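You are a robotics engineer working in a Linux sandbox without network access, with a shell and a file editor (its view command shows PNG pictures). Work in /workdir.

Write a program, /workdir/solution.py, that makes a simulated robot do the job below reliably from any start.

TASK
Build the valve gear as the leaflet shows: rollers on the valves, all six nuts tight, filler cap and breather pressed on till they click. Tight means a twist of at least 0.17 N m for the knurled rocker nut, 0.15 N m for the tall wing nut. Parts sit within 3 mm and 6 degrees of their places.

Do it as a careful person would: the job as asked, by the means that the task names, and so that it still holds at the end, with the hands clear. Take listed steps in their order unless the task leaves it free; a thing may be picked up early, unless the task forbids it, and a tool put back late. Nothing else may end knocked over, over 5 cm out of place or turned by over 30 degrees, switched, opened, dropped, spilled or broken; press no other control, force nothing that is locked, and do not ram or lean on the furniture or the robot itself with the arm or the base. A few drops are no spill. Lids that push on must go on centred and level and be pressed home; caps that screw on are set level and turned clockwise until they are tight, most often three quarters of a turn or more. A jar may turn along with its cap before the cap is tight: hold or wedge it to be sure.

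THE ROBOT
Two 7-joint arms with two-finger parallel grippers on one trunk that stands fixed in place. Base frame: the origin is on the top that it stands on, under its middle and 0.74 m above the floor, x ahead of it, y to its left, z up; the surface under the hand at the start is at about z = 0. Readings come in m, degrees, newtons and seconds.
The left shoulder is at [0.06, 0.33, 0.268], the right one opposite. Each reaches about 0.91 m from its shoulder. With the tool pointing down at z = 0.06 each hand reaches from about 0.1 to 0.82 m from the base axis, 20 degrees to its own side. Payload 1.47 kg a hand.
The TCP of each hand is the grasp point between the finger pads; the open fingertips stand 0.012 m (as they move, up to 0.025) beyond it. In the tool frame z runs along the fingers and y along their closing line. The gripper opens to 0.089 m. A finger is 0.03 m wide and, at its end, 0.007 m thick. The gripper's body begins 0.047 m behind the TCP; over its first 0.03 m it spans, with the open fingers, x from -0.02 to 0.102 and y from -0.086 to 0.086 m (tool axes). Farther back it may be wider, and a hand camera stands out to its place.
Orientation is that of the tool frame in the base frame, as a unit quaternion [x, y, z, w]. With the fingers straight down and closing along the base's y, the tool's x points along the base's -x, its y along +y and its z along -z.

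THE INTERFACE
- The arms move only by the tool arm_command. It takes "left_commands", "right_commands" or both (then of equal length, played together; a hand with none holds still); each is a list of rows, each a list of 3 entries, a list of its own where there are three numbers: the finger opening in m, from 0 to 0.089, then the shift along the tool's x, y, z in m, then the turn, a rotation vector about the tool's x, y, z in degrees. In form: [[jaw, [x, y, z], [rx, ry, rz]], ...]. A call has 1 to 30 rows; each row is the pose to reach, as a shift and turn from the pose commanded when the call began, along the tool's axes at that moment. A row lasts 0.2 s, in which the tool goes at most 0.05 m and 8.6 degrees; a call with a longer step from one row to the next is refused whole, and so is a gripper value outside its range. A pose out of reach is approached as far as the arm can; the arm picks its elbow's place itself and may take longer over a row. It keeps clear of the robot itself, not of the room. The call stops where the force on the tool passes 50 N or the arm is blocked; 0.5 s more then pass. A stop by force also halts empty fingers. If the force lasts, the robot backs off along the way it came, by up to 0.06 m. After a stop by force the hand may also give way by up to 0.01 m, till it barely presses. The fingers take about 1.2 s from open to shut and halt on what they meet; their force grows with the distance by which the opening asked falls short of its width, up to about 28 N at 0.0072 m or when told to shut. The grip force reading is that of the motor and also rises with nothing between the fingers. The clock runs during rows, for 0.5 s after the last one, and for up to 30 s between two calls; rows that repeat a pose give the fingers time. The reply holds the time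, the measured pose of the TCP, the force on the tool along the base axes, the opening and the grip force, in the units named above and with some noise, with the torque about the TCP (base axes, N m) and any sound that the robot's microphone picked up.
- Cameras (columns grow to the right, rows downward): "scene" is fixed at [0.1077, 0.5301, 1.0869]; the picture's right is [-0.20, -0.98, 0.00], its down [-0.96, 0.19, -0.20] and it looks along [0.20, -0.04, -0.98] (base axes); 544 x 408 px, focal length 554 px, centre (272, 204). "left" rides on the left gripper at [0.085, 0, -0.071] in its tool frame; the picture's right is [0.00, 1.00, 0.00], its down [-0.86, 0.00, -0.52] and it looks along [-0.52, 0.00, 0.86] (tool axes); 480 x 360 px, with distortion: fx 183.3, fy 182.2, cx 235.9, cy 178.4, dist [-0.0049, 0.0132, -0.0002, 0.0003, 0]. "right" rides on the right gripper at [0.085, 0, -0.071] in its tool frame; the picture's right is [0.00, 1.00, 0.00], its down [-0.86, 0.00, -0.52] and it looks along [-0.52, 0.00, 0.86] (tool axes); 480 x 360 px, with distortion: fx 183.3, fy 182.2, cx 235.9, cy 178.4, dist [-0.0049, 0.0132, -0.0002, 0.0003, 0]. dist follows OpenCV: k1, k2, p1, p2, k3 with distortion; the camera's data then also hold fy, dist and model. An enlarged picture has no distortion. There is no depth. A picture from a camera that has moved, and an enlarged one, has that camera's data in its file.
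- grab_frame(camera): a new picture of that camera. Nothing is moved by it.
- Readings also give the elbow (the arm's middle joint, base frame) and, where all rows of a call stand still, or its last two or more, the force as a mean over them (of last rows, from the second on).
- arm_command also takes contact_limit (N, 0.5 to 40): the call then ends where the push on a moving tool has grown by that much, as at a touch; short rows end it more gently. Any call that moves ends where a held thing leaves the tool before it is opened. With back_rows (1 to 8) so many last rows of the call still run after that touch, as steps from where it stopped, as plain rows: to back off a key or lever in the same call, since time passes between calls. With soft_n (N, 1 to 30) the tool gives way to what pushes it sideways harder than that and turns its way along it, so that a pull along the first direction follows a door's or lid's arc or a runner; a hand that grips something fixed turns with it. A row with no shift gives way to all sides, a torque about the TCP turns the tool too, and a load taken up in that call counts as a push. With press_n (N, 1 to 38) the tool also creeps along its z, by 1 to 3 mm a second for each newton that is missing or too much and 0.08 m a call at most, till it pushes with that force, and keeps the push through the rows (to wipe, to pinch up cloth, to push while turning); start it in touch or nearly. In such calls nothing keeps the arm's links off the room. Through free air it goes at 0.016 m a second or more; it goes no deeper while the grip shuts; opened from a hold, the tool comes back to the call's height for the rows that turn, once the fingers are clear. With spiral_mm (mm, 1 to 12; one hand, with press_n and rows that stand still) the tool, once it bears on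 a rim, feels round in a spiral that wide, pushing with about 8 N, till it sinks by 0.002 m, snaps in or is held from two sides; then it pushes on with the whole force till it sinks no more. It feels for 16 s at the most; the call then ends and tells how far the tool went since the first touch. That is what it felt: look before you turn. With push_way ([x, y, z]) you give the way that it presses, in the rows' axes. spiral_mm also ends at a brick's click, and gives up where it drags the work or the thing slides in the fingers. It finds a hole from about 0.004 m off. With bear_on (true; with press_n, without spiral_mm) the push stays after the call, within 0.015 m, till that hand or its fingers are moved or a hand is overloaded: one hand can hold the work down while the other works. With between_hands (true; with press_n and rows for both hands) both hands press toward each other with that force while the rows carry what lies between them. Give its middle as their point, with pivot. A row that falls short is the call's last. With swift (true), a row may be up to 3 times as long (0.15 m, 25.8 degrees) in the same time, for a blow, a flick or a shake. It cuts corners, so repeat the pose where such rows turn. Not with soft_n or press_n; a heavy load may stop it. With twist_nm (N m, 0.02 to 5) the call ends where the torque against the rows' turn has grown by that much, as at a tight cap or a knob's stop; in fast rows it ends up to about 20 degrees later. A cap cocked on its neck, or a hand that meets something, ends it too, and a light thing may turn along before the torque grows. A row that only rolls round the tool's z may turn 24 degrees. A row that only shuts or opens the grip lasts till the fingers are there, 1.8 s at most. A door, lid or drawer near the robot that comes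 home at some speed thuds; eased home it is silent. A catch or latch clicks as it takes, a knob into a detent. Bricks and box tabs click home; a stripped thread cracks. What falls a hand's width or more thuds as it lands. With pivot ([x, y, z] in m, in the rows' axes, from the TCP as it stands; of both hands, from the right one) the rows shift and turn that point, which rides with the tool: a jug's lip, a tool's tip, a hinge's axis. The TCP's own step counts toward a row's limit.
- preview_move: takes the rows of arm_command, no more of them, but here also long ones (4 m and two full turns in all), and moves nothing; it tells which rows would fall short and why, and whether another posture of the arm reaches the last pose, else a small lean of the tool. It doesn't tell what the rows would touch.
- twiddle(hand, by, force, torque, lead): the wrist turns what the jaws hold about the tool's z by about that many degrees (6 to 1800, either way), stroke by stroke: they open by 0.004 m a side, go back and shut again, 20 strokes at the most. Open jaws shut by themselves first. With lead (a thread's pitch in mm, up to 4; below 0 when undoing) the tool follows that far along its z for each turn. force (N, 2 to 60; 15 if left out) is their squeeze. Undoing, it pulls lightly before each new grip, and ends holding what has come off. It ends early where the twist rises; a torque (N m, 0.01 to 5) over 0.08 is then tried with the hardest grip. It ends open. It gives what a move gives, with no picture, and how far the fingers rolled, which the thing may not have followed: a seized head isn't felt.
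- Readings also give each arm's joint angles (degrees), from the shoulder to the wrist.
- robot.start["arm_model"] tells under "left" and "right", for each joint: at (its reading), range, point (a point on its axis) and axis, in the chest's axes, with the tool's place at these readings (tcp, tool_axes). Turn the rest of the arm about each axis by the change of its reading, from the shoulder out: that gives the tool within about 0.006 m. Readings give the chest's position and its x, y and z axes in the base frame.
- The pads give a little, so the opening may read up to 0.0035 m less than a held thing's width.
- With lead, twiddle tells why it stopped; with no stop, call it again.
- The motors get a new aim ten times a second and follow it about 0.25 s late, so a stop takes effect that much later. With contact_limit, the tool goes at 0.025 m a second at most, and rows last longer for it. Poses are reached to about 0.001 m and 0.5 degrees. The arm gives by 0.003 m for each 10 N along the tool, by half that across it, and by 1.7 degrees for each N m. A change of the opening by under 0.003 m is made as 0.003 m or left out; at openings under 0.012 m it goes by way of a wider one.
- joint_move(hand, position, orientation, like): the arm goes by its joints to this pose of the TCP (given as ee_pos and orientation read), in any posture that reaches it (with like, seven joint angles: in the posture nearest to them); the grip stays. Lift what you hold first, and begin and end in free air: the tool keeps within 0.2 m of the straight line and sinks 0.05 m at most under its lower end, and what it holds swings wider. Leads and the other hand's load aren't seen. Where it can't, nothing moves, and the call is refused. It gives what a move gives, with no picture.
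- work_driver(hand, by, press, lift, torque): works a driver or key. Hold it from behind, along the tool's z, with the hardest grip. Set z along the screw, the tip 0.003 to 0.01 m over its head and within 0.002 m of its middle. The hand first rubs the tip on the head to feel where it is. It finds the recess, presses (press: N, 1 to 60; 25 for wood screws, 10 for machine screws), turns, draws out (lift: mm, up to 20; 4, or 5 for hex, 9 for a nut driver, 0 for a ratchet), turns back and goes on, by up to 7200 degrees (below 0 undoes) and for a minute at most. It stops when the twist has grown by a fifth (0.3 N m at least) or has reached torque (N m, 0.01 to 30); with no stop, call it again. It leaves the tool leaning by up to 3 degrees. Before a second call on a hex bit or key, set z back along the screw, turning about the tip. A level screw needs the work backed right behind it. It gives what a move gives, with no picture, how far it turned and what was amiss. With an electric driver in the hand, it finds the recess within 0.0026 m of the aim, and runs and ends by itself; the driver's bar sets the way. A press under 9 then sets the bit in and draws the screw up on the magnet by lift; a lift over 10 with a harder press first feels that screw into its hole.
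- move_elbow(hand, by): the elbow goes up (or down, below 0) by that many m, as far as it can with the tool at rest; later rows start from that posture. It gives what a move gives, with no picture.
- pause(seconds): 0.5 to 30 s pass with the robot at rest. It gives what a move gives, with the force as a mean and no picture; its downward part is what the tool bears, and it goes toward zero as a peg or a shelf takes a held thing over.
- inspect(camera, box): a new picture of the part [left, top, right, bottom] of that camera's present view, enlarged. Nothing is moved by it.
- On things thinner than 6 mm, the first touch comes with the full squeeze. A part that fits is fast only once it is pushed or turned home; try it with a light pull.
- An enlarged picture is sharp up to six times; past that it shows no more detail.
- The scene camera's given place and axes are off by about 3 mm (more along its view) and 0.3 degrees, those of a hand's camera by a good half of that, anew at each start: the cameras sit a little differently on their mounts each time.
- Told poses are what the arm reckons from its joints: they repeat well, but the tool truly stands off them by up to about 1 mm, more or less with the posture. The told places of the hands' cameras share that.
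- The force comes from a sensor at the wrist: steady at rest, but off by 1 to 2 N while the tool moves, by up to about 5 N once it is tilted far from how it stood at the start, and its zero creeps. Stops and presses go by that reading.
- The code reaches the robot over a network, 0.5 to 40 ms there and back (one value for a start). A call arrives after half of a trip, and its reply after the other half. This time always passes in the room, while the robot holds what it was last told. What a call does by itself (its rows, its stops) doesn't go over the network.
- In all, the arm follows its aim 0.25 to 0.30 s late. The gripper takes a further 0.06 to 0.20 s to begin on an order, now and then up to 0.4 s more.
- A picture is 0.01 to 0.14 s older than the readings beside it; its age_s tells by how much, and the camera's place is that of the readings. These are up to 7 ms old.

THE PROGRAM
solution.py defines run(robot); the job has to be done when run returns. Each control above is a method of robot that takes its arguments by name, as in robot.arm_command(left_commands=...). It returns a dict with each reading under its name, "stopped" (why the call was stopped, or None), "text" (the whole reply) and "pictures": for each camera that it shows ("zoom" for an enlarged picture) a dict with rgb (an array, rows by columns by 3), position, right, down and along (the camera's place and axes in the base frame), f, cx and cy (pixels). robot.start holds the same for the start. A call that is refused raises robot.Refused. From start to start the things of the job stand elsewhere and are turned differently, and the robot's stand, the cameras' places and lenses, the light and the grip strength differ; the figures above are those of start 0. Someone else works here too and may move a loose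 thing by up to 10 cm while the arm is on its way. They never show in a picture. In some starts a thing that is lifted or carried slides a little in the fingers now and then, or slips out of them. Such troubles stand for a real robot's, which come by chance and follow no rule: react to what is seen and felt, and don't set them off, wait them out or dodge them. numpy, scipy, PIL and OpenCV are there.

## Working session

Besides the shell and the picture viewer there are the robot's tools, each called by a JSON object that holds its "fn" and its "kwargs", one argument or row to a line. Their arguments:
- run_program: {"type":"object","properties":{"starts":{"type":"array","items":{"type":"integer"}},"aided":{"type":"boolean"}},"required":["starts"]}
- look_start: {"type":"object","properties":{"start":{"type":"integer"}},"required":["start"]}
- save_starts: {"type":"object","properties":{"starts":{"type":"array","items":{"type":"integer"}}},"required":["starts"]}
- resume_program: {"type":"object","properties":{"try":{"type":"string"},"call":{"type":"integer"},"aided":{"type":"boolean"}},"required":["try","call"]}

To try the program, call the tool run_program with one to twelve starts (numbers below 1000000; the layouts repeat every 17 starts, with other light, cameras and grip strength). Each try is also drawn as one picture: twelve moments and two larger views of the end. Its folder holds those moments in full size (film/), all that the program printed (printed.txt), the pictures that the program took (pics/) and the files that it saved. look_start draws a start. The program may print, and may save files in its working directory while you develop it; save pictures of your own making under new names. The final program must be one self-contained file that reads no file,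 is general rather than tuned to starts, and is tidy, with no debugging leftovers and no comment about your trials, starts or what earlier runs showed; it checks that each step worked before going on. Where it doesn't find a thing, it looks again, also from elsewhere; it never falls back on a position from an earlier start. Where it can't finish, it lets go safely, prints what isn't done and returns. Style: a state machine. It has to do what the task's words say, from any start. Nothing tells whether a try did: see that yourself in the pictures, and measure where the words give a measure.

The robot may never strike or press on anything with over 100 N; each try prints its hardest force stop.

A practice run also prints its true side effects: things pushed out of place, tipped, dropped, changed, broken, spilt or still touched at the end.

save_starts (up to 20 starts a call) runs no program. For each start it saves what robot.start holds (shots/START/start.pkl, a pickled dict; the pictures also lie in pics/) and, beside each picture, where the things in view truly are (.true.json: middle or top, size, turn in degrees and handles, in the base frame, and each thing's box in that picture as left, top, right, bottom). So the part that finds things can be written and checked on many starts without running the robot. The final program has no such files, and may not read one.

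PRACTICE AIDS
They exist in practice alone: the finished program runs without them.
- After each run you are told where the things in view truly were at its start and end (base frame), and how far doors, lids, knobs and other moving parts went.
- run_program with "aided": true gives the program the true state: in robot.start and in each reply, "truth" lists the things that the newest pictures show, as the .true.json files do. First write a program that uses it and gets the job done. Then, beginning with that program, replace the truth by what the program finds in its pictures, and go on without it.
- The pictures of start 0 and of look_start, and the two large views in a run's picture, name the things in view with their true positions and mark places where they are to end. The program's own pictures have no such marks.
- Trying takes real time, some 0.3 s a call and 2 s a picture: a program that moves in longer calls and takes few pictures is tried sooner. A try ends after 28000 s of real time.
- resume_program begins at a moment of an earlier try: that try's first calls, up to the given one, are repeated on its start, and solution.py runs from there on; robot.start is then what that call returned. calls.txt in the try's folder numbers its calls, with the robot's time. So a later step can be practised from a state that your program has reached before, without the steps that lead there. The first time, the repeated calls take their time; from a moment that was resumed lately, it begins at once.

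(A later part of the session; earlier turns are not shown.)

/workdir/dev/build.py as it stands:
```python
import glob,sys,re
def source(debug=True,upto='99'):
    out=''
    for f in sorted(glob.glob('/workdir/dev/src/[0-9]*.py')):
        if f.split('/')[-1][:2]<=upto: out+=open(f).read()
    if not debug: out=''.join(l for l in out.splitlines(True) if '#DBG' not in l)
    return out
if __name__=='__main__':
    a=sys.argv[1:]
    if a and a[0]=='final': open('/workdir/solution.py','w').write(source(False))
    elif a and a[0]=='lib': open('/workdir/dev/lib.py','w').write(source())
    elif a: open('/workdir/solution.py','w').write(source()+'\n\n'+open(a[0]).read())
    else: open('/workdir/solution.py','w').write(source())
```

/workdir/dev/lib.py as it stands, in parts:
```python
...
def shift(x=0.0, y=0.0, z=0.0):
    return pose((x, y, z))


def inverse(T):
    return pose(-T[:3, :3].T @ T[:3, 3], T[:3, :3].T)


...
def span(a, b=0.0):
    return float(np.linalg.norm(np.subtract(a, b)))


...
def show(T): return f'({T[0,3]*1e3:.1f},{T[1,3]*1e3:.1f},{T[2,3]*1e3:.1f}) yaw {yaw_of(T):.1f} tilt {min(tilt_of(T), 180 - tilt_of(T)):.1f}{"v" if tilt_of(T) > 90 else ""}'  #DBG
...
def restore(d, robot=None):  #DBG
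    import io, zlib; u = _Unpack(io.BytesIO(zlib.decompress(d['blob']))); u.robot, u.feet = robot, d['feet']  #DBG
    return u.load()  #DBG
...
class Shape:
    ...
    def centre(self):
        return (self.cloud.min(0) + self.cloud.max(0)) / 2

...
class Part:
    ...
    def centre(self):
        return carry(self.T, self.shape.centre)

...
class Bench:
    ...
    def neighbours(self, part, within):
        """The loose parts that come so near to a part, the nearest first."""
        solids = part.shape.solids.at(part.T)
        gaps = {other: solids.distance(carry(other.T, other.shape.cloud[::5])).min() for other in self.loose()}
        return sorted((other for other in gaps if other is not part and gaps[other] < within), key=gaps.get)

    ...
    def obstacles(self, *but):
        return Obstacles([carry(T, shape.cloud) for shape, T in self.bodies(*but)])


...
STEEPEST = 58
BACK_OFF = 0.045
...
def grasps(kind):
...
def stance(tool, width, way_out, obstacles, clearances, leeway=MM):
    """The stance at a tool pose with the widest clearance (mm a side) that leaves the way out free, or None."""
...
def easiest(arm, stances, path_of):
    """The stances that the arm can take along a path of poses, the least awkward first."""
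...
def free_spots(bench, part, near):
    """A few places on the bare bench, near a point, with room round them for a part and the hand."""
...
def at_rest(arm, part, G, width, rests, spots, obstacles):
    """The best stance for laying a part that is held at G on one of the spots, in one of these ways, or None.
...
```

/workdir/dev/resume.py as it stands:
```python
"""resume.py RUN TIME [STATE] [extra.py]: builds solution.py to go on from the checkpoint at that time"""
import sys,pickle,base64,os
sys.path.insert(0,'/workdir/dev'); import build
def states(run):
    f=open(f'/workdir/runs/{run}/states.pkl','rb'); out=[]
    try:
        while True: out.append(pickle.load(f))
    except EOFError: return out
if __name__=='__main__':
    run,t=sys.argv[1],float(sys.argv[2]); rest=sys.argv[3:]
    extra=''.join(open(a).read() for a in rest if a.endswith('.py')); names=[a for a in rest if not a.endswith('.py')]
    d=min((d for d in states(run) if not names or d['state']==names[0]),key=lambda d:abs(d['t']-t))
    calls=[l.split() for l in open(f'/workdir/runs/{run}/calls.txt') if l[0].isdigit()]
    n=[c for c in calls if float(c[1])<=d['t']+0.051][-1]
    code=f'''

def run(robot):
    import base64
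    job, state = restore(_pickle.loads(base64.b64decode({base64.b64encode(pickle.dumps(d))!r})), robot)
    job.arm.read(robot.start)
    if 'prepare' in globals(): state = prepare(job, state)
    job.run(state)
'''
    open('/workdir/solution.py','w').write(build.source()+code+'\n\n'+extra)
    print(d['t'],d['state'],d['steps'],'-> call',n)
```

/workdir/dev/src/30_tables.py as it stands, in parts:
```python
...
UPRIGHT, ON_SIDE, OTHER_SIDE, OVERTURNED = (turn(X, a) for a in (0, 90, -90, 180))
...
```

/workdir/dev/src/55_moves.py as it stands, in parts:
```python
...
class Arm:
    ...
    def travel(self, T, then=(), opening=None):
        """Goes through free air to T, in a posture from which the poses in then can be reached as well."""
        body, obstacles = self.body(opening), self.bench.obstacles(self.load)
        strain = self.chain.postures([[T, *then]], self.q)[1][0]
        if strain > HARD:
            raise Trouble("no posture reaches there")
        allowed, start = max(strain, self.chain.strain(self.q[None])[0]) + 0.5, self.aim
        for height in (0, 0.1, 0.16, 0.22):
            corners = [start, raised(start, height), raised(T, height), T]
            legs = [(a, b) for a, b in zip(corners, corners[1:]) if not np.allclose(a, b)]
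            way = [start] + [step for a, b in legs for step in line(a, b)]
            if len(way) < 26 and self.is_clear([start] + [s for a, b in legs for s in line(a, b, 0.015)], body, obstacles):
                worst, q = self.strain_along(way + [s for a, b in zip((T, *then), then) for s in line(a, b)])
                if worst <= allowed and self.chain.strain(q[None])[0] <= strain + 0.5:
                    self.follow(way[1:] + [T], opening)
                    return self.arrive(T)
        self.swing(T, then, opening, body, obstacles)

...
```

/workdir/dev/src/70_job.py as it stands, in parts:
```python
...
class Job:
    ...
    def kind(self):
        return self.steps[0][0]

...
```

{"fn": "run_program", "kwargs": {
  "starts": [34,35,36,37,38,39,40,41,42,43,44,45],
  "aided": true
}}

```text
start 34: the program ran to its end; ended at 497 s after 324 calls; force stops 0; side effects: none; picture: runs/022_start34/film.png
truly, at the start (base frame, m): pushrod middle [0.326, 0.33, 0.039], turned -90.0 degrees; rocker arm middle [0.149, 0.518, 0.01], turned 73.0 degrees; pushrod middle [0.326, 0.29, 0.039], turned -90.0 degrees; rocker arm middle [0.169, 0.434, 0.01], turned 106.0 degrees; pushrod middle [0.326, 0.25, 0.039], turned -90.0 degrees; rocker arm middle [0.347, 0.757, 0.018], turned -178.0 degrees; pushrod middle [0.326, 0.21, 0.039], turned -90.0 degrees; rocker arm middle [0.16, 0.661, 0.01], turned -102.0 degrees; pushrod guide middle [0.419, 0.496, 0.005], turned -39.0 degrees; pushrod guide middle [0.485, 0.507, 0.005], turned -98.0 degrees; cork gasket middle [0.45, 0.677, 0.014], turned -90.0 degrees; clear rocker cover middle [0.449, 0.33, 0.043], turned 81.0 degrees; knurled rocker nut middle [0.165, 0.588, 0.008], turned -62.0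 degrees; knurled rocker nut middle [0.124, 0.716, 0.008], turned -72.0 degrees; knurled rocker nut middle [0.277, 0.734, 0.012], turned -64.0 degrees; knurled rocker nut middle [0.274, 0.68, 0.012], turned 73.0 degrees
truly, at the end (base frame, m): pushrod middle [0.315, 0.553, 0.049], turned 34.0 degrees; rocker arm middle [0.183, 0.76, 0.008], turned -8.0 degrees; rocker arm middle [0.291, 0.512, 0.088], turned -90.0 degrees; rocker arm middle [0.291, 0.433, 0.088], turned -90.0 degrees; pushrod middle [0.315, 0.433, 0.049], turned -18.0 degrees; rocker arm middle [0.291, 0.473, 0.088], turned -90.0 degrees; pushrod guide middle [0.316, 0.533, 0.055], turned -90.0 degrees; pushrod guide middle [0.315, 0.453, 0.055], turned -90.0 degrees; cork gasket middle [0.45, 0.677, 0.014], turned -90.0 degrees; clear rocker cover middle [0.449, 0.33, 0.043], turned 81.0 degrees; knurled rocker nut middle [0.165, 0.588, 0.008], turned -62.0 degrees; knurled rocker nut middle [0.124, 0.716, 0.008], turned -72.0 degrees; knurled rocker nut middle [0.277, 0.734, 0.012], turned -64.0 degrees; knurled rocker nut middle [0.274, 0.68, 0.012], turned 73.0 degrees; tall wing nut middle [0.254, 0.325, 0.062], turned -90.0 degrees; tall wing nut middle [0.254, 0.215, 0.062], turned -90.0 degrees
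Not done: rocker (1), knurled nut (4), gasket (1), cover (1), wing nut (2), breather (1), filler cap (1)

start 35: the program ran to its end; ended at 297 s after 178 calls; force stops 0; side effects: none; picture: runs/022_start35/film.png
truly, at the start (base frame, m): pushrod middle [0.326, 0.231, 0.039], turned -90.0 degrees; rocker arm middle [0.295, 0.718, 0.01], turned -92.0 degrees; pushrod middle [0.326, 0.191, 0.039], turned -90.0 degrees; rocker arm middle [0.117, 0.477, 0.01], turned -42.0 degrees; pushrod middle [0.326, 0.151, 0.039], turned -90.0 degrees; rocker arm middle [0.273, 0.643, 0.014], turned -26.0 degrees; pushrod middle [0.326, 0.111, 0.039], turned -90.0 degrees; rocker arm middle [0.145, 0.717, 0.01], turned -107.0 degrees; pushrod guide middle [0.135, 0.243, 0.005], turned -96.0 degrees; pushrod guide middle [0.386, 0.439, 0.005], turned 122.0 degrees; cork gasket middle [0.424, 0.613, 0.01], turned -84.0 degrees; clear rocker cover middle [0.448, 0.2, 0.043], turned -87.0 degrees; knurled rocker nut middle [0.054, 0.604, 0.008], turned -79.0 degrees; knurled rocker nut middle [0.419, 0.356, 0.008], turned -93.0 degrees; knurled rocker nut middle [0.164, 0.309, 0.008], turned 62.0 degrees; knurled rocker nut middle [0.183, 0.398, 0.008], turned -103.0 degrees
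truly, at the end (base frame, m): rocker arm middle [0.295, 0.718, 0.01], turned -92.0 degrees; pushrod middle [0.315, 0.413, 0.049], turned -153.0 degrees; rocker arm middle [0.117, 0.477, 0.01], turned -42.0 degrees; pushrod middle [0.315, 0.373, 0.049], turned 0.0 degrees; rocker arm middle [0.273, 0.643, 0.014], turned -26.0 degrees; pushrod middle [0.316, 0.333, 0.049], turned 158.0 degrees; rocker arm middle [0.145, 0.717, 0.01], turned -107.0 degrees; pushrod guide middle [0.135, 0.243, 0.005], turned -96.0 degrees; pushrod guide middle [0.316, 0.352, 0.055], turned 90.0 degrees; cork gasket middle [0.424, 0.613, 0.01], turned -84.0 degrees; clear rocker cover middle [0.448, 0.2, 0.043], turned -87.0 degrees; knurled rocker nut middle [0.054, 0.604, 0.008], turned -79.0 degrees; knurled rocker nut middle [0.419, 0.356, 0.008], turned -93.0 degrees; knurled rocker nut middle [0.164, 0.309, 0.008], turned 62.0 degrees; knurled rocker nut middle [0.183, 0.398, 0.008], turned -103.0 degrees; tall wing nut middle [0.254, 0.226, 0.062], turned -90.0 degrees
Not done: pushrod guide (1), rocker (4), knurled nut (4), gasket (1), cover (1), wing nut (2), breather (1), filler cap (1)

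start 36: the program ran to its end; ended at 1165 s after 447 calls; force stops 0; side effects: none; picture: runs/022_start36/film.png
truly, at the start (base frame, m): pushrod middle [0.276, -0.119, 0.039], turned -90.0 degrees; rocker arm middle [0.277, 0.358, 0.01], turned -94.0 degrees; pushrod middle [0.276, -0.159, 0.039], turned -90.0 degrees; rocker arm middle [0.17, 0.225, 0.013], turned -75.0 degrees; pushrod middle [0.276, -0.199, 0.039], turned -90.0 degrees; rocker arm middle [0.129, -0.033, 0.01], turned -75.0 degrees; pushrod middle [0.276, -0.239, 0.039], turned -90.0 degrees; pushrod guide middle [0.364, 0.035, 0.005], turned 7.0 degrees; pushrod guide middle [0.475, -0.232, 0.005], turned 86.0 degrees; cork gasket middle [0.4, 0.228, 0.014], turned -90.0 degrees; clear rocker cover middle [0.352, -0.117, 0.043], turned 94.0 degrees; knurled rocker nut middle [0.385, 0.079, 0.008], turned -38.0 degrees; knurled rocker nut middle [0.175, 0.277, 0.012], turned 60.0 degrees; knurled rocker nut middle [0.167, 0.335, 0.008], turned -95.0 degrees; tall wing nut middle [0.204, -0.124, 0.062], turned -90.0 degrees; tall wing nut middle [0.204, -0.234, 0.062], turned -90.0 degrees
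truly, at the end (base frame, m): pushrod middle [0.265, 0.102, 0.049], turned -24.0 degrees; rocker arm middle [0.24, -0.017, 0.088], turned -90.0 degrees; pushrod middle [0.265, 0.062, 0.049], turned 122.0 degrees; rocker arm middle [0.24, 0.022, 0.088], turned -90.0 degrees; pushrod middle [0.266, 0.023, 0.049], turned -58.0 degrees; rocker arm middle [0.241, 0.062, 0.088], turned -90.0 degrees; pushrod middle [0.266, -0.018, 0.049], turned -148.0 degrees; rocker arm middle [0.241, 0.103, 0.088], turned -90.0 degrees; pushrod guide middle [0.266, 0.083, 0.055], turned 90.0 degrees; pushrod guide middle [0.266, 0.002, 0.055], turned 90.0 degrees; cork gasket middle [0.4, 0.228, 0.014], turned -90.0 degrees; clear rocker cover middle [0.352, -0.117, 0.043], turned 94.0 degrees; knurled rocker nut middle [0.24, -0.017, 0.101], turned -81.0 degrees; knurled rocker nut middle [0.24, 0.023, 0.101], turned 162.0 degrees; knurled rocker nut middle [0.24, 0.063, 0.101], turned 44.0 degrees; knurled rocker nut middle [0.167, 0.335, 0.008], turned -95.0 degrees
Not done: knurled nut (1), gasket (1), cover (1), wing nut (2), breather (1), filler cap (1)

start 37: the program ran to its end; ended at 1315 s after 462 calls; force stops 0; side effects: none; picture: runs/022_start37/film.png
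truly, at the start (base frame, m): pushrod middle [0.326, 0.331, 0.039], turned -90.0 degrees; rocker arm middle [0.281, 0.738, 0.017], turned -81.0 degrees; pushrod middle [0.326, 0.291, 0.039], turned -90.0 degrees; rocker arm middle [0.127, 0.668, 0.01], turned 58.0 degrees; pushrod middle [0.326, 0.251, 0.039], turned -90.0 degrees; rocker arm middle [0.342, 0.618, 0.013], turned -108.0 degrees; pushrod middle [0.326, 0.211, 0.039], turned -90.0 degrees; rocker arm middle [0.156, 0.764, 0.01], turned 42.0 degrees; pushrod guide middle [0.379, 0.499, 0.005], turned -157.0 degrees; pushrod guide middle [0.473, 0.514, 0.005], turned -66.0 degrees; cork gasket middle [0.45, 0.678, 0.014], turned -90.0 degrees; clear rocker cover middle [0.431, 0.335, 0.043], turned -82.0 degrees; knurled rocker nut middle [0.368, 0.549, 0.008], turned -126.0 degrees; knurled rocker nut middle [0.075, 0.567, 0.008], turned -60.0 degrees; knurled rocker nut middle [0.173, 0.511, 0.008], turned -45.0 degrees; knurled rocker nut middle [0.402, 0.815, 0.008], turned -80.0 degrees
truly, at the end (base frame, m): rocker arm middle [0.291, 0.473, 0.088], turned -90.0 degrees; rocker arm middle [0.291, 0.433, 0.088], turned -90.0 degrees; rocker arm middle [0.29, 0.552, 0.088], turned -90.0 degrees; pushrod middle [0.315, 0.433, 0.049], turned 2.0 degrees; rocker arm middle [0.291, 0.513, 0.088], turned -90.0 degrees; pushrod guide middle [0.315, 0.533, 0.055], turned -90.0 degrees; pushrod guide middle [0.314, 0.453, 0.055], turned -90.0 degrees; cork gasket middle [0.089, 0.772, 0.002], turned -60.0 degrees; clear rocker cover middle [0.431, 0.335, 0.043], turned -82.0 degrees; knurled rocker nut middle [0.29, 0.553, 0.101], turned -61.0 degrees; knurled rocker nut middle [0.29, 0.433, 0.101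], turned -122.0 degrees; knurled rocker nut middle [0.29, 0.513, 0.101], turned 127.0 degrees; knurled rocker nut middle [0.29, 0.473, 0.101], turned 157.0 degrees; tall wing nut middle [0.254, 0.326, 0.062], turned -90.0 degrees; tall wing nut middle [0.254, 0.216, 0.062], turned -90.0 degrees; oil filler cap middle [0.254, 0.271, 0.03], turned -90.0 degrees
Not done: gasket (1), cover (1), wing nut (2), breather (1), filler cap (1)

start 38: the program ran to its end; ended at 1330 s after 525 calls; force stops 0; side effects: none; picture: runs/022_start38/film.png
truly, at the start (base frame, m): pushrod middle [0.276, 0.28, 0.039], turned -90.0 degrees; rocker arm middle [0.113, 0.696, 0.01], turned 74.0 degrees; pushrod middle [0.276, 0.24, 0.039], turned -90.0 degrees; rocker arm middle [0.191, 0.761, 0.01], turned 86.0 degrees; pushrod middle [0.276, 0.2, 0.039], turned -90.0 degrees; rocker arm middle [0.411, 0.417, 0.011], turned -110.0 degrees; pushrod middle [0.276, 0.16, 0.039], turned -90.0 degrees; rocker arm middle [0.068, 0.502, 0.01], turned 109.0 degrees; pushrod guide middle [0.359, 0.441, 0.005], turned -116.0 degrees; pushrod guide middle [0.437, 0.42, 0.005], turned -117.0 degrees; cork gasket middle [0.392, 0.575, 0.01], turned 79.0 degrees; clear rocker cover middle [0.412, 0.253, 0.043], turned -90.0 degrees; knurled rocker nut middle [0.33, 0.725, 0.011], turned 90.0 degrees; knurled rocker nut middle [0.125, 0.401, 0.008], turned -99.0 degrees; knurled rocker nut middle [0.302, 0.442, 0.008], turned 173.0 degrees; knurled rocker nut middle [0.049, 0.591, 0.008], turned 157.0 degrees
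truly, at the end (base frame, m): rocker arm middle [0.241, 0.423, 0.088], turned -90.0 degrees; pushrod middle [0.265, 0.463, 0.049], turned -27.0 degrees; rocker arm middle [0.241, 0.503, 0.088], turned -90.0 degrees; pushrod middle [0.265, 0.423, 0.049], turned 143.0 degrees; rocker arm middle [0.24, 0.383, 0.088], turned -90.0 degrees; pushrod middle [0.265, 0.382, 0.049], turned 21.0 degrees; rocker arm middle [0.241, 0.463, 0.088], turned -90.0 degrees; pushrod guide middle [0.266, 0.403, 0.055], turned -90.0 degrees; pushrod guide middle [0.264, 0.482, 0.055], turned -90.0 degrees; cork gasket middle [0.392, 0.583, 0.01], turned 81.0 degrees; clear rocker cover middle [0.412, 0.253, 0.043], turned -90.0 degrees; knurled rocker nut middle [0.24, 0.382, 0.101], turned -90.0 degrees; knurled rocker nut middle [0.125, 0.401, 0.008], turned -99.0 degrees; knurled rocker nut middle [0.302, 0.442, 0.008], turned 173.0 degrees; knurled rocker nut middle [0.24, 0.423, 0.101], turned 100.0 degrees; tall wing nut middle [0.204, 0.275, 0.062], turned -90.0 degrees
Not done: knurled nut (2), gasket (1), cover (1), wing nut (2), breather (1), filler cap (1)

start 39: the program ran to its end; ended at 557 s after 310 calls; force stops 0; side effects: none; picture: runs/022_start39/film.png
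truly, at the start (base frame, m): pushrod middle [0.326, 0.03, 0.039], turned -90.0 degrees; rocker arm middle [0.224, 0.223, 0.013], turned -19.0 degrees; pushrod middle [0.326, -0.01, 0.039], turned -90.0 degrees; rocker arm middle [0.328, 0.435, 0.018], turned -90.0 degrees; pushrod middle [0.326, -0.05, 0.039], turned -90.0 degrees; rocker arm middle [0.116, 0.237, 0.01], turned -57.0 degrees; pushrod middle [0.326, -0.09, 0.039], turned -90.0 degrees; rocker arm middle [0.089, 0.123, 0.01], turned -34.0 degrees; pushrod guide middle [0.461, 0.208, 0.005], turned -2.0 degrees; pushrod guide middle [0.375, 0.238, 0.005], turned 175.0 degrees; cork gasket middle [0.45, 0.377, 0.014], turned -90.0 degrees; clear rocker cover middle [0.439, 0.035, 0.043], turned -91.0 degrees; knurled rocker nut middle [0.276, 0.384, 0.012], turned 23.0 degrees; knurled rocker nut middle [0.366, 0.186, 0.008], turned 67.0 degrees; knurled rocker nut middle [0.181, 0.378, 0.008], turned 175.0 degrees; tall wing nut middle [0.254, 0.025, 0.062], turned -90.0 degrees
truly, at the end (base frame, m): pushrod middle [0.315, 0.253, 0.049], turned -66.0 degrees; rocker arm middle [0.224, 0.223, 0.013], turned -19.0 degrees; pushrod middle [0.315, 0.213, 0.049], turned 60.0 degrees; rocker arm middle [0.29, 0.172, 0.088], turned -90.0 degrees; pushrod middle [0.315, 0.173, 0.049], turned -67.0 degrees; rocker arm middle [0.29, 0.212, 0.088], turned -91.0 degrees; pushrod middle [0.315, 0.132, 0.049], turned -105.0 degrees; rocker arm middle [0.291, 0.133, 0.088], turned -90.0 degrees; pushrod guide middle [0.316, 0.232, 0.055], turned -90.0 degrees; pushrod guide middle [0.316, 0.152, 0.055], turned 90.0 degrees; cork gasket middle [0.45, 0.377, 0.014], turned -90.0 degrees; clear rocker cover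 middle [0.439, 0.035, 0.043], turned -91.0 degrees; knurled rocker nut middle [0.276, 0.384, 0.012], turned 23.0 degrees; knurled rocker nut middle [0.366, 0.186, 0.008], turned 67.0 degrees; knurled rocker nut middle [0.148, 0.486, 0.008], turned -113.0 degrees; knurled rocker nut middle [0.181, 0.378, 0.008], turned 175.0 degrees
Not done: rocker (1), knurled nut (4), gasket (1), cover (1), wing nut (2), breather (1), filler cap (1)

start 40: the program ran to its end; ended at 316 s after 240 calls; force stops 0; side effects: none; picture: runs/022_start40/film.png
truly, at the start (base frame, m): pushrod middle [0.326, 0.23, 0.039], turned -90.0 degrees; rocker arm middle [0.35, 0.696, 0.013], turned -179.0 degrees; pushrod middle [0.326, 0.19, 0.039], turned -90.0 degrees; rocker arm middle [0.155, 0.692, 0.01], turned -39.0 degrees; pushrod middle [0.326, 0.15, 0.039], turned -90.0 degrees; rocker arm middle [0.134, 0.527, 0.01], turned -136.0 degrees; pushrod middle [0.326, 0.11, 0.039], turned -90.0 degrees; rocker arm middle [0.266, 0.531, 0.012], turned 79.0 degrees; pushrod guide middle [0.187, 0.305, 0.005], turned 141.0 degrees; pushrod guide middle [0.491, 0.419, 0.005], turned 56.0 degrees; cork gasket middle [0.45, 0.577, 0.014], turned -90.0 degrees; clear rocker cover middle [0.426, 0.177, 0.043], turned -76.0 degrees; knurled rocker nut middle [0.333, 0.523, 0.008], turned -83.0 degrees; knurled rocker nut middle [0.141, 0.629, 0.008], turned -49.0 degrees; knurled rocker nut middle [0.267, 0.586, 0.012], turned -87.0 degrees; knurled rocker nut middle [0.365, 0.478, 0.008], turned 90.0 degrees
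truly, at the end (base frame, m): pushrod middle [0.315, 0.453, 0.049], turned -177.0 degrees; rocker arm middle [0.35, 0.696, 0.013], turned -179.0 degrees; pushrod middle [0.315, 0.412, 0.049], turned -162.0 degrees; rocker arm middle [0.155, 0.692, 0.01], turned -39.0 degrees; pushrod middle [0.315, 0.373, 0.049], turned 5.0 degrees; rocker arm middle [0.134, 0.527, 0.01], turned -136.0 degrees; pushrod middle [0.315, 0.333, 0.049], turned 90.0 degrees; rocker arm middle [0.266, 0.531, 0.012], turned 79.0 degrees; pushrod guide middle [0.187, 0.305, 0.005], turned 141.0 degrees; pushrod guide middle [0.461, 0.338, 0.005], turned 60.0 degrees; cork gasket middle [0.45, 0.577, 0.014], turned -90.0 degrees; clear rocker cover middle [0.426, 0.177, 0.043], turned -76.0 degrees; knurled rocker nut middle [0.333, 0.523, 0.008], turned -83.0 degrees; knurled rocker nut middle [0.141, 0.629, 0.008], turned -49.0 degrees; knurled rocker nut middle [0.267, 0.586, 0.012], turned -87.0 degrees; knurled rocker nut middle [0.365, 0.478, 0.008], turned 90.0 degrees
Not done: pushrod guide (2), rocker (4), knurled nut (4), gasket (1), cover (1), wing nut (2), breather (1), filler cap (1)

start 41: the program ran to its end; ended at 569 s after 339 calls; force stops 0; side effects: none; picture: runs/022_start41/film.png
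truly, at the start (base frame, m): pushrod middle [0.326, 0.23, 0.039], turned -90.0 degrees; rocker arm middle [0.364, 0.573, 0.014], turned 149.0 degrees; pushrod middle [0.326, 0.19, 0.039], turned -90.0 degrees; rocker arm middle [0.275, 0.596, 0.016], turned -89.0 degrees; pushrod middle [0.326, 0.15, 0.039], turned -90.0 degrees; rocker arm middle [0.454, 0.352, 0.01], turned -107.0 degrees; pushrod middle [0.326, 0.11, 0.039], turned -90.0 degrees; rocker arm middle [0.461, 0.424, 0.01], turned -41.0 degrees; pushrod guide middle [0.384, 0.422, 0.005], turned -10.0 degrees; pushrod guide middle [0.143, 0.459, 0.005], turned 151.0 degrees; cork gasket middle [0.45, 0.577, 0.014], turned -90.0 degrees; clear rocker cover middle [0.409, 0.203, 0.043], turned -95.0 degrees; knurled rocker nut middle [0.153, 0.643, 0.008], turned -180.0 degrees; knurled rocker nut middle [0.242, 0.663, 0.012], turned 14.0 degrees; knurled rocker nut middle [0.178, 0.525, 0.008], turned 34.0 degrees; knurled rocker nut middle [0.161, 0.366, 0.008], turned -149.0 degrees
truly, at the end (base frame, m): pushrod middle [0.315, 0.452, 0.049], turned -14.0 degrees; rocker arm middle [0.29, 0.372, 0.088], turned -91.0 degrees; pushrod middle [0.315, 0.413, 0.049], turned -158.0 degrees; rocker arm middle [0.27, 0.528, 0.009], turned 93.0 degrees; pushrod middle [0.315, 0.373, 0.049], turned -1.0 degrees; rocker arm middle [0.291, 0.413, 0.088], turned -90.0 degrees; pushrod middle [0.315, 0.333, 0.049], turned -55.0 degrees; rocker arm middle [0.291, 0.332, 0.088], turned -90.0 degrees; pushrod guide middle [0.316, 0.433, 0.055], turned -90.0 degrees; pushrod guide middle [0.315, 0.353, 0.055], turned -90.0 degrees; cork gasket middle [0.45, 0.577, 0.014], turned -90.0 degrees; clear rocker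 cover middle [0.409, 0.203, 0.043], turned -95.0 degrees; knurled rocker nut middle [0.153, 0.643, 0.008], turned -180.0 degrees; knurled rocker nut middle [0.242, 0.663, 0.012], turned 14.0 degrees; knurled rocker nut middle [0.178, 0.525, 0.008], turned 34.0 degrees; knurled rocker nut middle [0.161, 0.366, 0.008], turned -149.0 degrees
Not done: rocker (1), knurled nut (4), gasket (1), cover (1), wing nut (2), breather (1), filler cap (1)

start 42: the program ran to its end; ended at 350 s after 248 calls; force stops 0; side effects: none; picture: runs/022_start42/film.png
truly, at the start (base frame, m): pushrod middle [0.326, 0.131, 0.039], turned -90.0 degrees; rocker arm middle [0.37, 0.624, 0.01], turned 89.0 degrees; pushrod middle [0.326, 0.091, 0.039], turned -90.0 degrees; rocker arm middle [0.183, 0.346, 0.01], turned -42.0 degrees; pushrod middle [0.326, 0.051, 0.039], turned -90.0 degrees; rocker arm middle [0.327, 0.495, 0.018], turned -90.0 degrees; pushrod middle [0.326, 0.011, 0.039], turned -90.0 degrees; rocker arm middle [0.306, 0.425, 0.014], turned -161.0 degrees; pushrod guide middle [0.366, 0.345, 0.005], turned -103.0 degrees; pushrod guide middle [0.154, 0.262, 0.005], turned -167.0 degrees; cork gasket middle [0.45, 0.478, 0.014], turned -90.0 degrees; clear rocker cover middle [0.451, 0.097, 0.043], turned -88.0 degrees; knurled rocker nut middle [0.163, 0.625, 0.008], turned -113.0 degrees; knurled rocker nut middle [0.13, 0.505, 0.008], turned -136.0 degrees; knurled rocker nut middle [0.364, 0.555, 0.012], turned -117.0 degrees; knurled rocker nut middle [0.07, 0.418, 0.008], turned 21.0 degrees
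truly, at the end (base frame, m): pushrod middle [0.315, 0.353, 0.049], turned -101.0 degrees; rocker arm middle [0.37, 0.624, 0.01], turned 89.0 degrees; pushrod middle [0.315, 0.313, 0.049], turned -61.0 degrees; rocker arm middle [0.183, 0.346, 0.01], turned -42.0 degrees; pushrod middle [0.315, 0.273, 0.049], turned -49.0 degrees; rocker arm middle [0.327, 0.495, 0.018], turned -90.0 degrees; pushrod middle [0.315, 0.232, 0.049], turned 53.0 degrees; rocker arm middle [0.306, 0.425, 0.014], turned -161.0 degrees; pushrod guide middle [0.316, 0.252, 0.055], turned -90.0 degrees; pushrod guide middle [0.154, 0.262, 0.005], turned -167.0 degrees; cork gasket middle [0.45, 0.478, 0.014], turned -90.0 degrees; clear rocker cover middle [0.451, 0.097, 0.043], turned -88.0 degrees; knurled rocker nut middle [0.163, 0.625, 0.008], turned -113.0 degrees; knurled rocker nut middle [0.13, 0.505, 0.008], turned -136.0 degrees; knurled rocker nut middle [0.364, 0.555, 0.012], turned -117.0 degrees; knurled rocker nut middle [0.07, 0.418, 0.008], turned 21.0 degrees
Not done: pushrod guide (1), rocker (4), knurled nut (4), gasket (1), cover (1), wing nut (2), breather (1), filler cap (1)

start 43: the program ran to its end; ended at 332 s after 223 calls; force stops 0; side effects: none; picture: runs/022_start43/film.png
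truly, at the start (base frame, m): pushrod middle [0.276, 0.381, 0.039], turned -90.0 degrees; rocker arm middle [0.053, 0.762, 0.01], turned -14.0 degrees; pushrod middle [0.276, 0.341, 0.039], turned -90.0 degrees; rocker arm middle [0.229, 0.805, 0.015], turned 101.0 degrees; pushrod middle [0.276, 0.301, 0.039], turned -90.0 degrees; rocker arm middle [0.326, 0.491, 0.01], turned -18.0 degrees; pushrod middle [0.276, 0.261, 0.039], turned -90.0 degrees; rocker arm middle [0.16, 0.558, 0.01], turned -79.0 degrees; pushrod guide middle [0.325, 0.619, 0.005], turned 107.0 degrees; pushrod guide middle [0.402, 0.518, 0.005], turned 26.0 degrees; cork gasket middle [0.4, 0.728, 0.014], turned -90.0 degrees; clear rocker cover middle [0.383, 0.328, 0.043], turned -81.0 degrees; knurled rocker nut middle [0.041, 0.59, 0.008], turned -139.0 degrees; knurled rocker nut middle [0.093, 0.567, 0.008], turned 57.0 degrees; knurled rocker nut middle [0.269, 0.668, 0.01], turned 170.0 degrees; knurled rocker nut middle [0.148, 0.865, 0.008], turned 79.0 degrees
truly, at the end (base frame, m): pushrod middle [0.265, 0.602, 0.049], turned -69.0 degrees; rocker arm middle [0.053, 0.762, 0.01], turned -14.0 degrees; pushrod middle [0.265, 0.562, 0.049], turned -19.0 degrees; rocker arm middle [0.229, 0.805, 0.015], turned 101.0 degrees; pushrod middle [0.264, 0.522, 0.049], turned -12.0 degrees; rocker arm middle [0.326, 0.491, 0.01], turned -18.0 degrees; pushrod middle [0.264, 0.483, 0.049], turned -21.0 degrees; rocker arm middle [0.16, 0.558, 0.01], turned -79.0 degrees; pushrod guide middle [0.325, 0.619, 0.005], turned 107.0 degrees; pushrod guide middle [0.265, 0.503, 0.055], turned 90.0 degrees; cork gasket middle [0.4, 0.728, 0.014], turned -90.0 degrees; clear rocker cover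 middle [0.383, 0.328, 0.043], turned -81.0 degrees; knurled rocker nut middle [0.041, 0.59, 0.008], turned -139.0 degrees; knurled rocker nut middle [0.093, 0.567, 0.008], turned 57.0 degrees; knurled rocker nut middle [0.269, 0.668, 0.01], turned 170.0 degrees; knurled rocker nut middle [0.148, 0.865, 0.008], turned 79.0 degrees
Not done: pushrod guide (1), rocker (4), knurled nut (4), gasket (1), cover (1), wing nut (2), breather (1), filler cap (1)

start 44: the program ran to its end; ended at 2140 s after 903 calls; force stops 0; side effects: none; picture: runs/022_start44/film.png
truly, at the start (base frame, m): pushrod middle [0.326, 0.33, 0.039], turned -90.0 degrees; rocker arm middle [0.369, 0.833, 0.01], turned 96.0 degrees; pushrod middle [0.326, 0.29, 0.039], turned -90.0 degrees; rocker arm middle [0.116, 0.781, 0.01], turned 77.0 degrees; pushrod middle [0.326, 0.25, 0.039], turned -90.0 degrees; rocker arm middle [0.285, 0.742, 0.016], turned -74.0 degrees; pushrod middle [0.326, 0.21, 0.039], turned -90.0 degrees; rocker arm middle [0.202, 0.58, 0.01], turned -23.0 degrees; pushrod guide middle [0.118, 0.574, 0.005], turned 54.0 degrees; pushrod guide middle [0.137, 0.465, 0.005], turned -77.0 degrees; cork gasket middle [0.45, 0.677, 0.014], turned -90.0 degrees; clear rocker cover middle [0.427, 0.385, 0.043], turned -81.0 degrees; knurled rocker nut middle [0.217, 0.682, 0.008], turned -91.0 degrees; knurled rocker nut middle [0.253, 0.826, 0.008], turned 104.0 degrees; knurled rocker nut middle [0.085, 0.668, 0.008], turned 124.0 degrees; knurled rocker nut middle [0.289, 0.629, 0.008], turned 83.0 degrees
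truly, at the end (base frame, m): rocker arm middle [0.291, 0.473, 0.088], turned -90.0 degrees; pushrod middle [0.315, 0.512, 0.049], turned -63.0 degrees; rocker arm middle [0.291, 0.433, 0.088], turned -90.0 degrees; rocker arm middle [0.291, 0.513, 0.088], turned -89.0 degrees; pushrod middle [0.315, 0.432, 0.049], turned -19.0 degrees; rocker arm middle [0.291, 0.553, 0.088], turned -90.0 degrees; pushrod guide middle [0.316, 0.452, 0.055], turned -90.0 degrees; pushrod guide middle [0.315, 0.533, 0.055], turned 90.0 degrees; cork gasket middle [0.291, 0.492, 0.052], turned -90.0 degrees; clear rocker cover middle [0.29, 0.493, 0.097], turned -90.0 degrees; knurled rocker nut middle [0.29, 0.552, 0.101], turned -169.0 degrees; knurled rocker nut middle [0.29, 0.473, 0.101], turned 144.0 degrees; knurled rocker nut middle [0.29, 0.433, 0.101], turned -93.0 degrees; knurled rocker nut middle [0.29, 0.513, 0.101], turned 60.0 degrees; tall wing nut middle [0.29, 0.589, 0.098], turned -118.0 degrees; tall wing nut middle [0.29, 0.397, 0.098], turned 66.0 degrees

start 45: the program ran to its end; ended at 313 s after 178 calls; force stops 0; side effects: none; picture: runs/022_start45/film.png
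truly, at the start (base frame, m): pushrod middle [0.276, 0.181, 0.039], turned -90.0 degrees; rocker arm middle [0.388, 0.664, 0.01], turned 106.0 degrees; pushrod middle [0.276, 0.141, 0.039], turned -90.0 degrees; rocker arm middle [0.162, 0.42, 0.01], turned 78.0 degrees; pushrod middle [0.276, 0.101, 0.039], turned -90.0 degrees; rocker arm middle [0.105, 0.525, 0.01], turned 71.0 degrees; pushrod middle [0.276, 0.061, 0.039], turned -90.0 degrees; rocker arm middle [0.299, 0.472, 0.01], turned 72.0 degrees; pushrod guide middle [0.398, 0.36, 0.005], turned 134.0 degrees; pushrod guide middle [0.316, 0.292, 0.005], turned -118.0 degrees; cork gasket middle [0.4, 0.528, 0.014], turned -90.0 degrees; clear rocker cover middle [0.4, 0.168, 0.043], turned -90.0 degrees; knurled rocker nut middle [0.501, 0.587, 0.008], turned 155.0 degrees; knurled rocker nut middle [0.322, 0.525, 0.009], turned 123.0 degrees; knurled rocker nut middle [0.134, 0.646, 0.008], turned -132.0 degrees; knurled rocker nut middle [0.082, 0.459, 0.008], turned -81.0 degrees
truly, at the end (base frame, m): pushrod middle [0.265, 0.402, 0.049], turned 11.0 degrees; rocker arm middle [0.388, 0.664, 0.01], turned 106.0 degrees; pushrod middle [0.265, 0.362, 0.049], turned 109.0 degrees; rocker arm middle [0.162, 0.42, 0.01], turned 78.0 degrees; pushrod middle [0.265, 0.323, 0.049], turned -69.0 degrees; rocker arm middle [0.105, 0.525, 0.01], turned 71.0 degrees; pushrod middle [0.265, 0.283, 0.049], turned -130.0 degrees; rocker arm middle [0.299, 0.472, 0.01], turned 72.0 degrees; pushrod guide middle [0.265, 0.303, 0.055], turned -90.0 degrees; pushrod guide middle [0.316, 0.292, 0.005], turned -118.0 degrees; cork gasket middle [0.4, 0.528, 0.014], turned -90.0 degrees; clear rocker cover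 middle [0.4, 0.168, 0.043], turned -90.0 degrees; knurled rocker nut middle [0.501, 0.587, 0.008], turned 155.0 degrees; knurled rocker nut middle [0.322, 0.525, 0.009], turned 123.0 degrees; knurled rocker nut middle [0.134, 0.646, 0.008], turned -132.0 degrees; knurled rocker nut middle [0.082, 0.459, 0.008], turned -81.0 degrees
Not done: pushrod guide (1), rocker (4), knurled nut (4), gasket (1), cover (1), wing nut (2), breather (1), filler cap (1)
```

```bash
cd /workdir && cat > dev/tr.sh <<'E'
#!/bin/bash
# troubles of a batch: tr.sh NNN
for d in /workdir/runs/$1_*; do echo "== $(basename $d) $(tail -1 $d/log.txt | cut -c1-40)"; grep -n "TROUBLE" $d/log.txt | awk -F: '{n=$1; $1=""; if ($0==p) c++; else { if (p!="") print f":"p" x"c; p=$0; c=1; f=n}} END {if (p!="") print f":"p" x"c}' | sed 's/TROUBLE //' | cut -c1-${3:-130} | head -${2:-6}; done
E
chmod +x dev/tr.sh; dev/tr.sh 022
```

```text
== 022_start34 494 cpu55 FINISH 11 rocker
159: FIT the arm fell short by 0.257 m  stopped (left hand)  the held thing left the tool; the commanded pose is now the measured 
234: PLAN no grasp reaches the rocker x14
== 022_start35 284 cpu50 FINISH 15 pushrod guide
130: PLAN no grasp reaches the pushrod guide x14
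== 022_start36 1137 cpu104 FINISH 7 knurled nut
275: PLAN no grasp reaches the knurled nut x15
== 022_start37 1308 cpu76 FINISH 6 gasket
337: PLAN no grasp reaches the gasket x14
== 022_start38 1180 cpu305 FINISH 8 knurled nut
272: FIT the arm fell short by 0.040 m  None x1
276: FIT the arm fell short by 0.062 m  None x2
290: PLAN no grasp reaches the knurled nut x1
317: FIT the arm fell short by 0.067 m  None x3
336: PLAN no grasp reaches the knurled nut x19
== 022_start39 527 cpu93 FINISH 11 rocker
167: PICK no clear way leads there x1
232: PLAN no grasp reaches the rocker x14
== 022_start40 300 cpu74 FINISH 16 pushrod guide
124: PICK the pushrod guide is no longer where it was x1
135: PLAN no grasp reaches the pushrod guide x13
== 022_start41 561 cpu87 FINISH 11 rocker
203: FIT the arm fell short by 0.141 m  stopped in row 6 (left hand)  the held thing left the tool; the commanded pose is now the 
216: PLAN no grasp reaches the rocker x15
== 022_start42 336 cpu69 FINISH 15 pushrod guide
129: PLAN no grasp reaches the pushrod guide x15
== 022_start43 307 cpu74 FINISH 15 pushrod guide
125: PLAN no grasp reaches the pushrod guide x15
== 022_start44 2138 cpu128 FINISH 0 
210: PICK the arm fell short by 0.001 m  stopped in row 2 (left hand)  the held thing left the tool; the commanded pose is now the
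290: PICK the knurled nut did not come up x1
385: FIT the arm fell short by 0.147 m  stopped in row 5 (left hand)  the held thing left the tool; the commanded pose is now the 
428: FIT the cover does not go home x3
== 022_start45 282 cpu79 FINISH 15 pushrod guide
114: PLAN no grasp reaches the pushrod guide x15
```

```bash
cd /workdir && for x in 34:234 35:130 36:275 37:337 38:290 39:232 40:135 41:216 42:129 43:125 45:114; do s=${x%:*}; n=${x#*:}; echo "== $s"; sed -n "$((n-7)),$((n-1))p" runs/022_start$s/log.txt | grep -E "examined|third|preview|plan" | tail -3 | cut -c1-250; grep -c preview runs/022_start$s/log.txt; done
```

```text
== 34
  examined rocker [357, 359] <(182.9,761.7,17.4) yaw -98.4 tilt 4.8v m607 e0.78 t0.91> from (183.0,760.4,18.6) yaw -98.6 tilt 4.3v
  third view 362 <(183.0,761.8,17.6) yaw -98.4 tilt 4.8v m902 e0.76 t0.93>
4
== 35
  examined pushrod guide [204, 206] <(135.0,243.1,-0.5) yaw 174.1 tilt 0.1 m475 e0.89 t0.79> from (135.8,243.1,-0.9) yaw -5.9 tilt 3.9
0
== 36
  examined knurled nut [425, 427] <(167.0,335.5,0.1) yaw 15.6 tilt 0.3 m164 e0.76 t0.68> from (167.7,335.5,0.1) yaw 0.3 tilt 2.6
  preview (170.0,332.4,33.2) yaw -44.4 tilt 10.3v left hand would fall short: row 1 (row 1: the arm would meet the robot's body; short by 0.07 m and 101.0 degrees; no clear posture reaches the last pose from here)
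19
== 37
  examined gasket [513, 515] <(88.2,772.6,-0.8) yaw 30.2 tilt 0.0 m3229 e0.81 t0.99> from (87.8,772.3,2.2) yaw 30.1 tilt 0.2
0
== 38
  examined knurled nut [442, 444] <(301.1,441.5,1.5) yaw 26.5 tilt 9.8 m144 e0.77 t0.58> from (302.4,443.1,1.3) yaw -8.6 tilt 7.5
  third view 446 <(301.6,442.2,1.4) yaw 9.7 tilt 8.1 m228 e0.80 t0.58>
11
== 39
  examined rocker [345, 347] <(227.4,221.4,2.9) yaw 70.4 tilt 17.1 m462 e0.63 t0.86> from (225.6,220.7,2.4) yaw 70.9 tilt 11.0
  third view 349 <(227.3,221.1,2.8) yaw 70.5 tilt 16.8 m687 e0.64 t0.89>
2
== 40
  preview (186.4,302.5,24.9) yaw -128.2 tilt 0.1v left hand would fall short: row 1 (row 1: the arm would meet the robot's body; short by 0.081 m and 117.0 degrees; no clear posture reaches the last pose from here; it does with the tool turned by [-2
  preview (188.6,305.3,24.6) yaw -128.2 tilt 10.1v left hand would fall short: row 1 (row 1: the arm would meet the robot's body; short by 0.068 m and 95.0 degrees; no clear posture reaches the last pose from here; it does with the tool turned by [-1
  preview (186.4,302.5,22.9) yaw -128.2 tilt 0.1v left hand would fall short: row 1 (row 1: the arm would meet the robot's body; short by 0.082 m and 117.0 degrees; no clear posture reaches the last pose from here; it does with the tool turned by [-2
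65
== 41
  examined rocker [323, 325] <(268.9,526.2,18.4) yaw 1.8 tilt 14.3v m600 e0.75 t0.92> from (268.5,525.6,19.0) yaw 1.8 tilt 14.5v
  third view 327 <(269.0,526.2,18.5) yaw 1.8 tilt 14.8v m834 e0.74 t0.93>
1
== 42
  preview (154.3,261.1,24.0) yaw 102.9 tilt 0.2v left hand would fall short: row 1 (row 1: the arm would meet the robot's body; short by 0.091 m and 115.0 degrees; no clear posture reaches the last pose from here; it does with the tool turned by [8.0
  preview (154.3,261.1,24.0) yaw -77.1 tilt 0.2v left hand would fall short: row 1 (row 1: the arm would meet the robot's body; short by 0.104 m and 31.0 degrees; no clear posture reaches the last pose from here; it does with the tool turned by [-3.0
  preview (154.3,261.1,24.0) yaw 102.9 tilt 0.2v left hand would fall short: row 1 (row 1: the arm would meet the robot's body; short by 0.091 m and 115.0 degrees; no clear posture reaches the last pose from here; it does with the tool turned by [8.0
45
== 43
0
== 45
  examined pushrod guide [176, 178] <(316.2,292.7,-0.9) yaw 151.9 tilt 0.2 m488 e0.91 t0.92> from (315.8,292.8,-1.1) yaw 152.0 tilt 1.0
0
```

```bash
cd /workdir && cat > dev/d3.py <<'E'
from dv import *
from resume import states
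import sys
def first_fail(run):
    S=states(run)
    for a,b in zip(S,S[1:]):
        if a['state']=='PLAN' and b['state']=='RECOVER': return restore(a)[0]
def diag(job):
    arm,bench,part=job.arm,job.bench,job.part; kind=part.kind; obs=bench.obstacles(part)
    print(kind.name,show(part.T),'station',show(inverse(bench.station)@part.T),'r',round(span(part.centre[:2],bench.feet[0][:2]),3),'to_seat',job.to_seat,'beside',[(o.kind.name,o.measured) for o in bench.neighbours(part,0.03)])
    G=[g for g in grasps(kind) if (part.T[2]@g.G[:,2])<-np.cos(np.radians(STEEPEST))]
    st=[]
    for g in G:
        tool=part.T@g.G; s=stance(tool,g.width,-tool[:3,2],obs,(6,3.5,2))
        if s: s.grasp=g; st.append(s)
    ok=easiest(arm,st,lambda s:[s.T@shift(z=-BACK_OFF),s.T]) if st else []
    spots=free_spots(bench,part,part.centre)
    print('  grasps',len(G),'stances',len(st),Counter((s.grasp.pitch,round(s.grasp.width*1e3)) for s in st).most_common(9),'postures',len(ok),'spots',np.round(spots,2).tolist())
    t=time.time(); n=[bool(at_rest(arm,part,s.grasp.G,s.grasp.width,[UPRIGHT],spots[:1],obs)) for s in ok[:30]]
    print('  rest ok',sum(n),'of',len(n),f'{time.time()-t:.1f}s')
if __name__=='__main__':
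  for s in sys.argv[1:]:
    print('==',s); diag(first_fail(s))
E
./py dev/d3.py 022_start{34,35,36,37,38,39,40,41,42,43,45} 2>&1 | cut -c1-330; sed -n 322,337p runs/022_start37/log.txt | cut -c1-200
```

```text
== 022_start34
rocker (183.0,761.8,17.6) yaw -98.4 tilt 4.8v station (-107.5,269.5,17.8) yaw -98.4 tilt 4.7v r 0.448 to_seat True beside []
  grasps 194 stances 37 [((-180, 21), 12), ((180, 21), 12), ((-160, 21), 4), ((160, 21), 4), ((-145, 21), 2), ((145, 21), 2), ((-125, 21), 1)] postures 37 spots [[0.17, 0.77, -0.0], [0.09, 0.77, -0.0], [0.17, 0.67, -0.0]]
  rest ok 0 of 30 0.0s
== 022_start35
pushrod guide (135.0,243.1,-0.5) yaw 174.1 tilt 0.1 station (-155.8,-148.6,-0.5) yaw 173.9 tilt 0.1 r 0.115 to_seat True beside []
  grasps 264 stances 6 [((0, 16), 4), ((0, 58), 2)] postures 0 spots [[0.13, 0.11, 0.0], [0.11, 0.17, 0.0], [0.15, 0.59, -0.0]]
  rest ok 0 of 0 0.0s
== 022_start36
knurled nut (167.0,335.5,0.1) yaw 15.6 tilt 0.3 station (-73.2,293.0,-0.0) yaw 15.6 tilt 0.3 r 0.107 to_seat True beside []
  grasps 1584 stances 85 [((0, 22), 34), ((-10, 22), 15), ((35, 22), 8), ((45, 22), 8), ((-20, 22), 7), ((10, 22), 5), ((55, 22), 5), ((-35, 22), 2), ((20, 22), 1)] postures 56 spots [[0.1, 0.08, 0.0], [0.12, 0.02, 0.0], [0.1, -0.06, 0.0]]
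  rest ok 30 of 30 2.1s
== 022_start37
gasket (88.2,772.6,-0.8) yaw 30.2 tilt 0.0 station (-199.7,280.3,-1.5) yaw 29.9 tilt 0.1 r 0.444 to_seat True beside []
  grasps 264 stances 0 [] postures 0 spots [[0.09, 0.77, 0.0], [0.09, 0.69, 0.0], [0.09, 0.61, 0.0]]
  rest ok 0 of 0 0.0s
== 022_start38
knurled nut (301.6,442.2,1.4) yaw -13.0 tilt 8.1 station (61.1,-0.3,1.1) yaw -13.1 tilt 8.1 r 0.267 to_seat True beside []
  grasps 1476 stances 0 [] postures 0 spots [[0.1, 0.58, 0.0], [0.36, 0.4, 0.0], [0.34, 0.46, 0.0]]
  rest ok 0 of 0 0.0s
== 022_start39
rocker (227.3,221.1,2.8) yaw 70.5 tilt 16.8 station (-63.2,29.1,2.7) yaw 70.6 tilt 16.8 r 0.197 to_seat True beside []
  grasps 274 stances 0 [] postures 0 spots [[0.11, 0.07, -0.0], [0.13, 0.01, 0.0], [0.13, -0.07, 0.0]]
  rest ok 0 of 0 0.0s
== 022_start40
pushrod guide (186.4,302.5,-0.3) yaw 51.8 tilt 0.1 station (-106.0,-88.1,-0.0) yaw 51.6 tilt 0.3 r 0.129 to_seat True beside []
  grasps 264 stances 3 [((0, 58), 2), ((10, 58), 1)] postures 3 spots [[0.13, 0.11, 0.0], [0.15, 0.17, -0.0], [0.47, 0.33, 0.0]]
  rest ok 3 of 3 0.3s
== 022_start41
rocker (269.0,526.2,18.5) yaw 1.8 tilt 14.8v station (-20.4,134.2,18.7) yaw 1.7 tilt 14.9v r 0.289 to_seat True beside []
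  grasps 194 stances 0 [] postures 0 spots [[0.09, 0.61, 0.0], [0.15, 0.57, -0.0], [0.41, 0.41, -0.0]]
  rest ok 0 of 0 0.0s
== 022_start42
pushrod guide (154.3,261.2,-1.3) yaw 102.9 tilt 0.2 station (-136.0,-30.6,-1.4) yaw 102.8 tilt 0.2 r 0.117 to_seat True beside []
  grasps 264 stances 4 [((0, 58), 2), ((0, 16), 2)] postures 4 spots [[0.13, 0.09, -0.0], [0.13, 0.01, -0.0], [0.11, 0.15, -0.0]]
  rest ok 4 of 4 0.3s
== 022_start43
pushrod guide (324.7,618.4,-0.4) yaw 17.5 tilt 0.1 station (85.4,75.5,-0.5) yaw 17.2 tilt 0.1 r 0.392 to_seat False beside [('gasket', True)]
  grasps 264 stances 0 [] postures 0 spots [[0.1, 0.66, 0.0], [0.36, 0.56, 0.0], [0.12, 0.72, 0.0]]
  rest ok 0 of 0 0.0s
== 022_start45
pushrod guide (316.2,292.7,-0.9) yaw 151.9 tilt 0.2 station (76.5,-50.1,-0.8) yaw 151.8 tilt 0.2 r 0.259 to_seat True beside []
  grasps 264 stances 0 [] postures 0 spots [[0.36, 0.32, -0.0], [0.1, 0.08, -0.0], [0.04, 0.62, 0.0]]
  rest ok 0 of 0 0.0s
1278 cpu69 PLAN 6 gasket
  plan seat (406.4,677.9,35.0) yaw -89.8 tilt 0.3v pitch 0 open 0.02 0.2
1278 cpu70 PICK 6 gasket
  pre-grasp 498 <(449.2,678.2,11.2) yaw 0.3 tilt 0.2 m1373 e0.79 t0.99> [-0.2  0.1 -0.1]
  gripped 0.008 [0.9 0.5 0.5] [-0.5 -0.3  0.6]
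  true [-0.  -0.5  0.4] yaw -0 tilt 0/0.2
  hold 504 <(448.4,678.7,65.4) yaw 0.6 tilt 0.0 m974 e0.72 t0.95> [-0.2  0.6  0.2] [-0.1  0.1 -0.2] <(448.3,678.7,65.7) yaw 0.7 tilt 0.3 m1008 e0.73 t0.95> [-0.2  0.8 -0.1] [-0.4  0.1 -0.3]
1289 cpu70 FIT 6 gasket
1289 cpu70 LAY_DOWN 6 gasket
  swing (405.9,677.8,89.8) yaw -89.5 tilt 0.5v [  -1.   21.  -46.  122.   21.   44. -150.] -> (51.3,750.7,68.4) yaw -60.1 tilt 0.4v [ -91.   -8.   -0.  130.    0.   57. -151.] 1
  laid (87.8,772.3,2.2) yaw 30.1 tilt 0.2 [0.3 0.5 0.3]
1303 cpu70 CHOOSE 6 gasket
1303 cpu70 MEASURE 6 gasket
  examined gasket [513, 515] <(88.2,772.6,-0.8) yaw 30.2 tilt 0.0 m3229 e0.81 t0.99> from (87.8,772.3,2.2) yaw 30.1 tilt 0.2
1308 cpu72 PLAN 6 gasket
TROUBLE PLAN no grasp reaches the gasket
```

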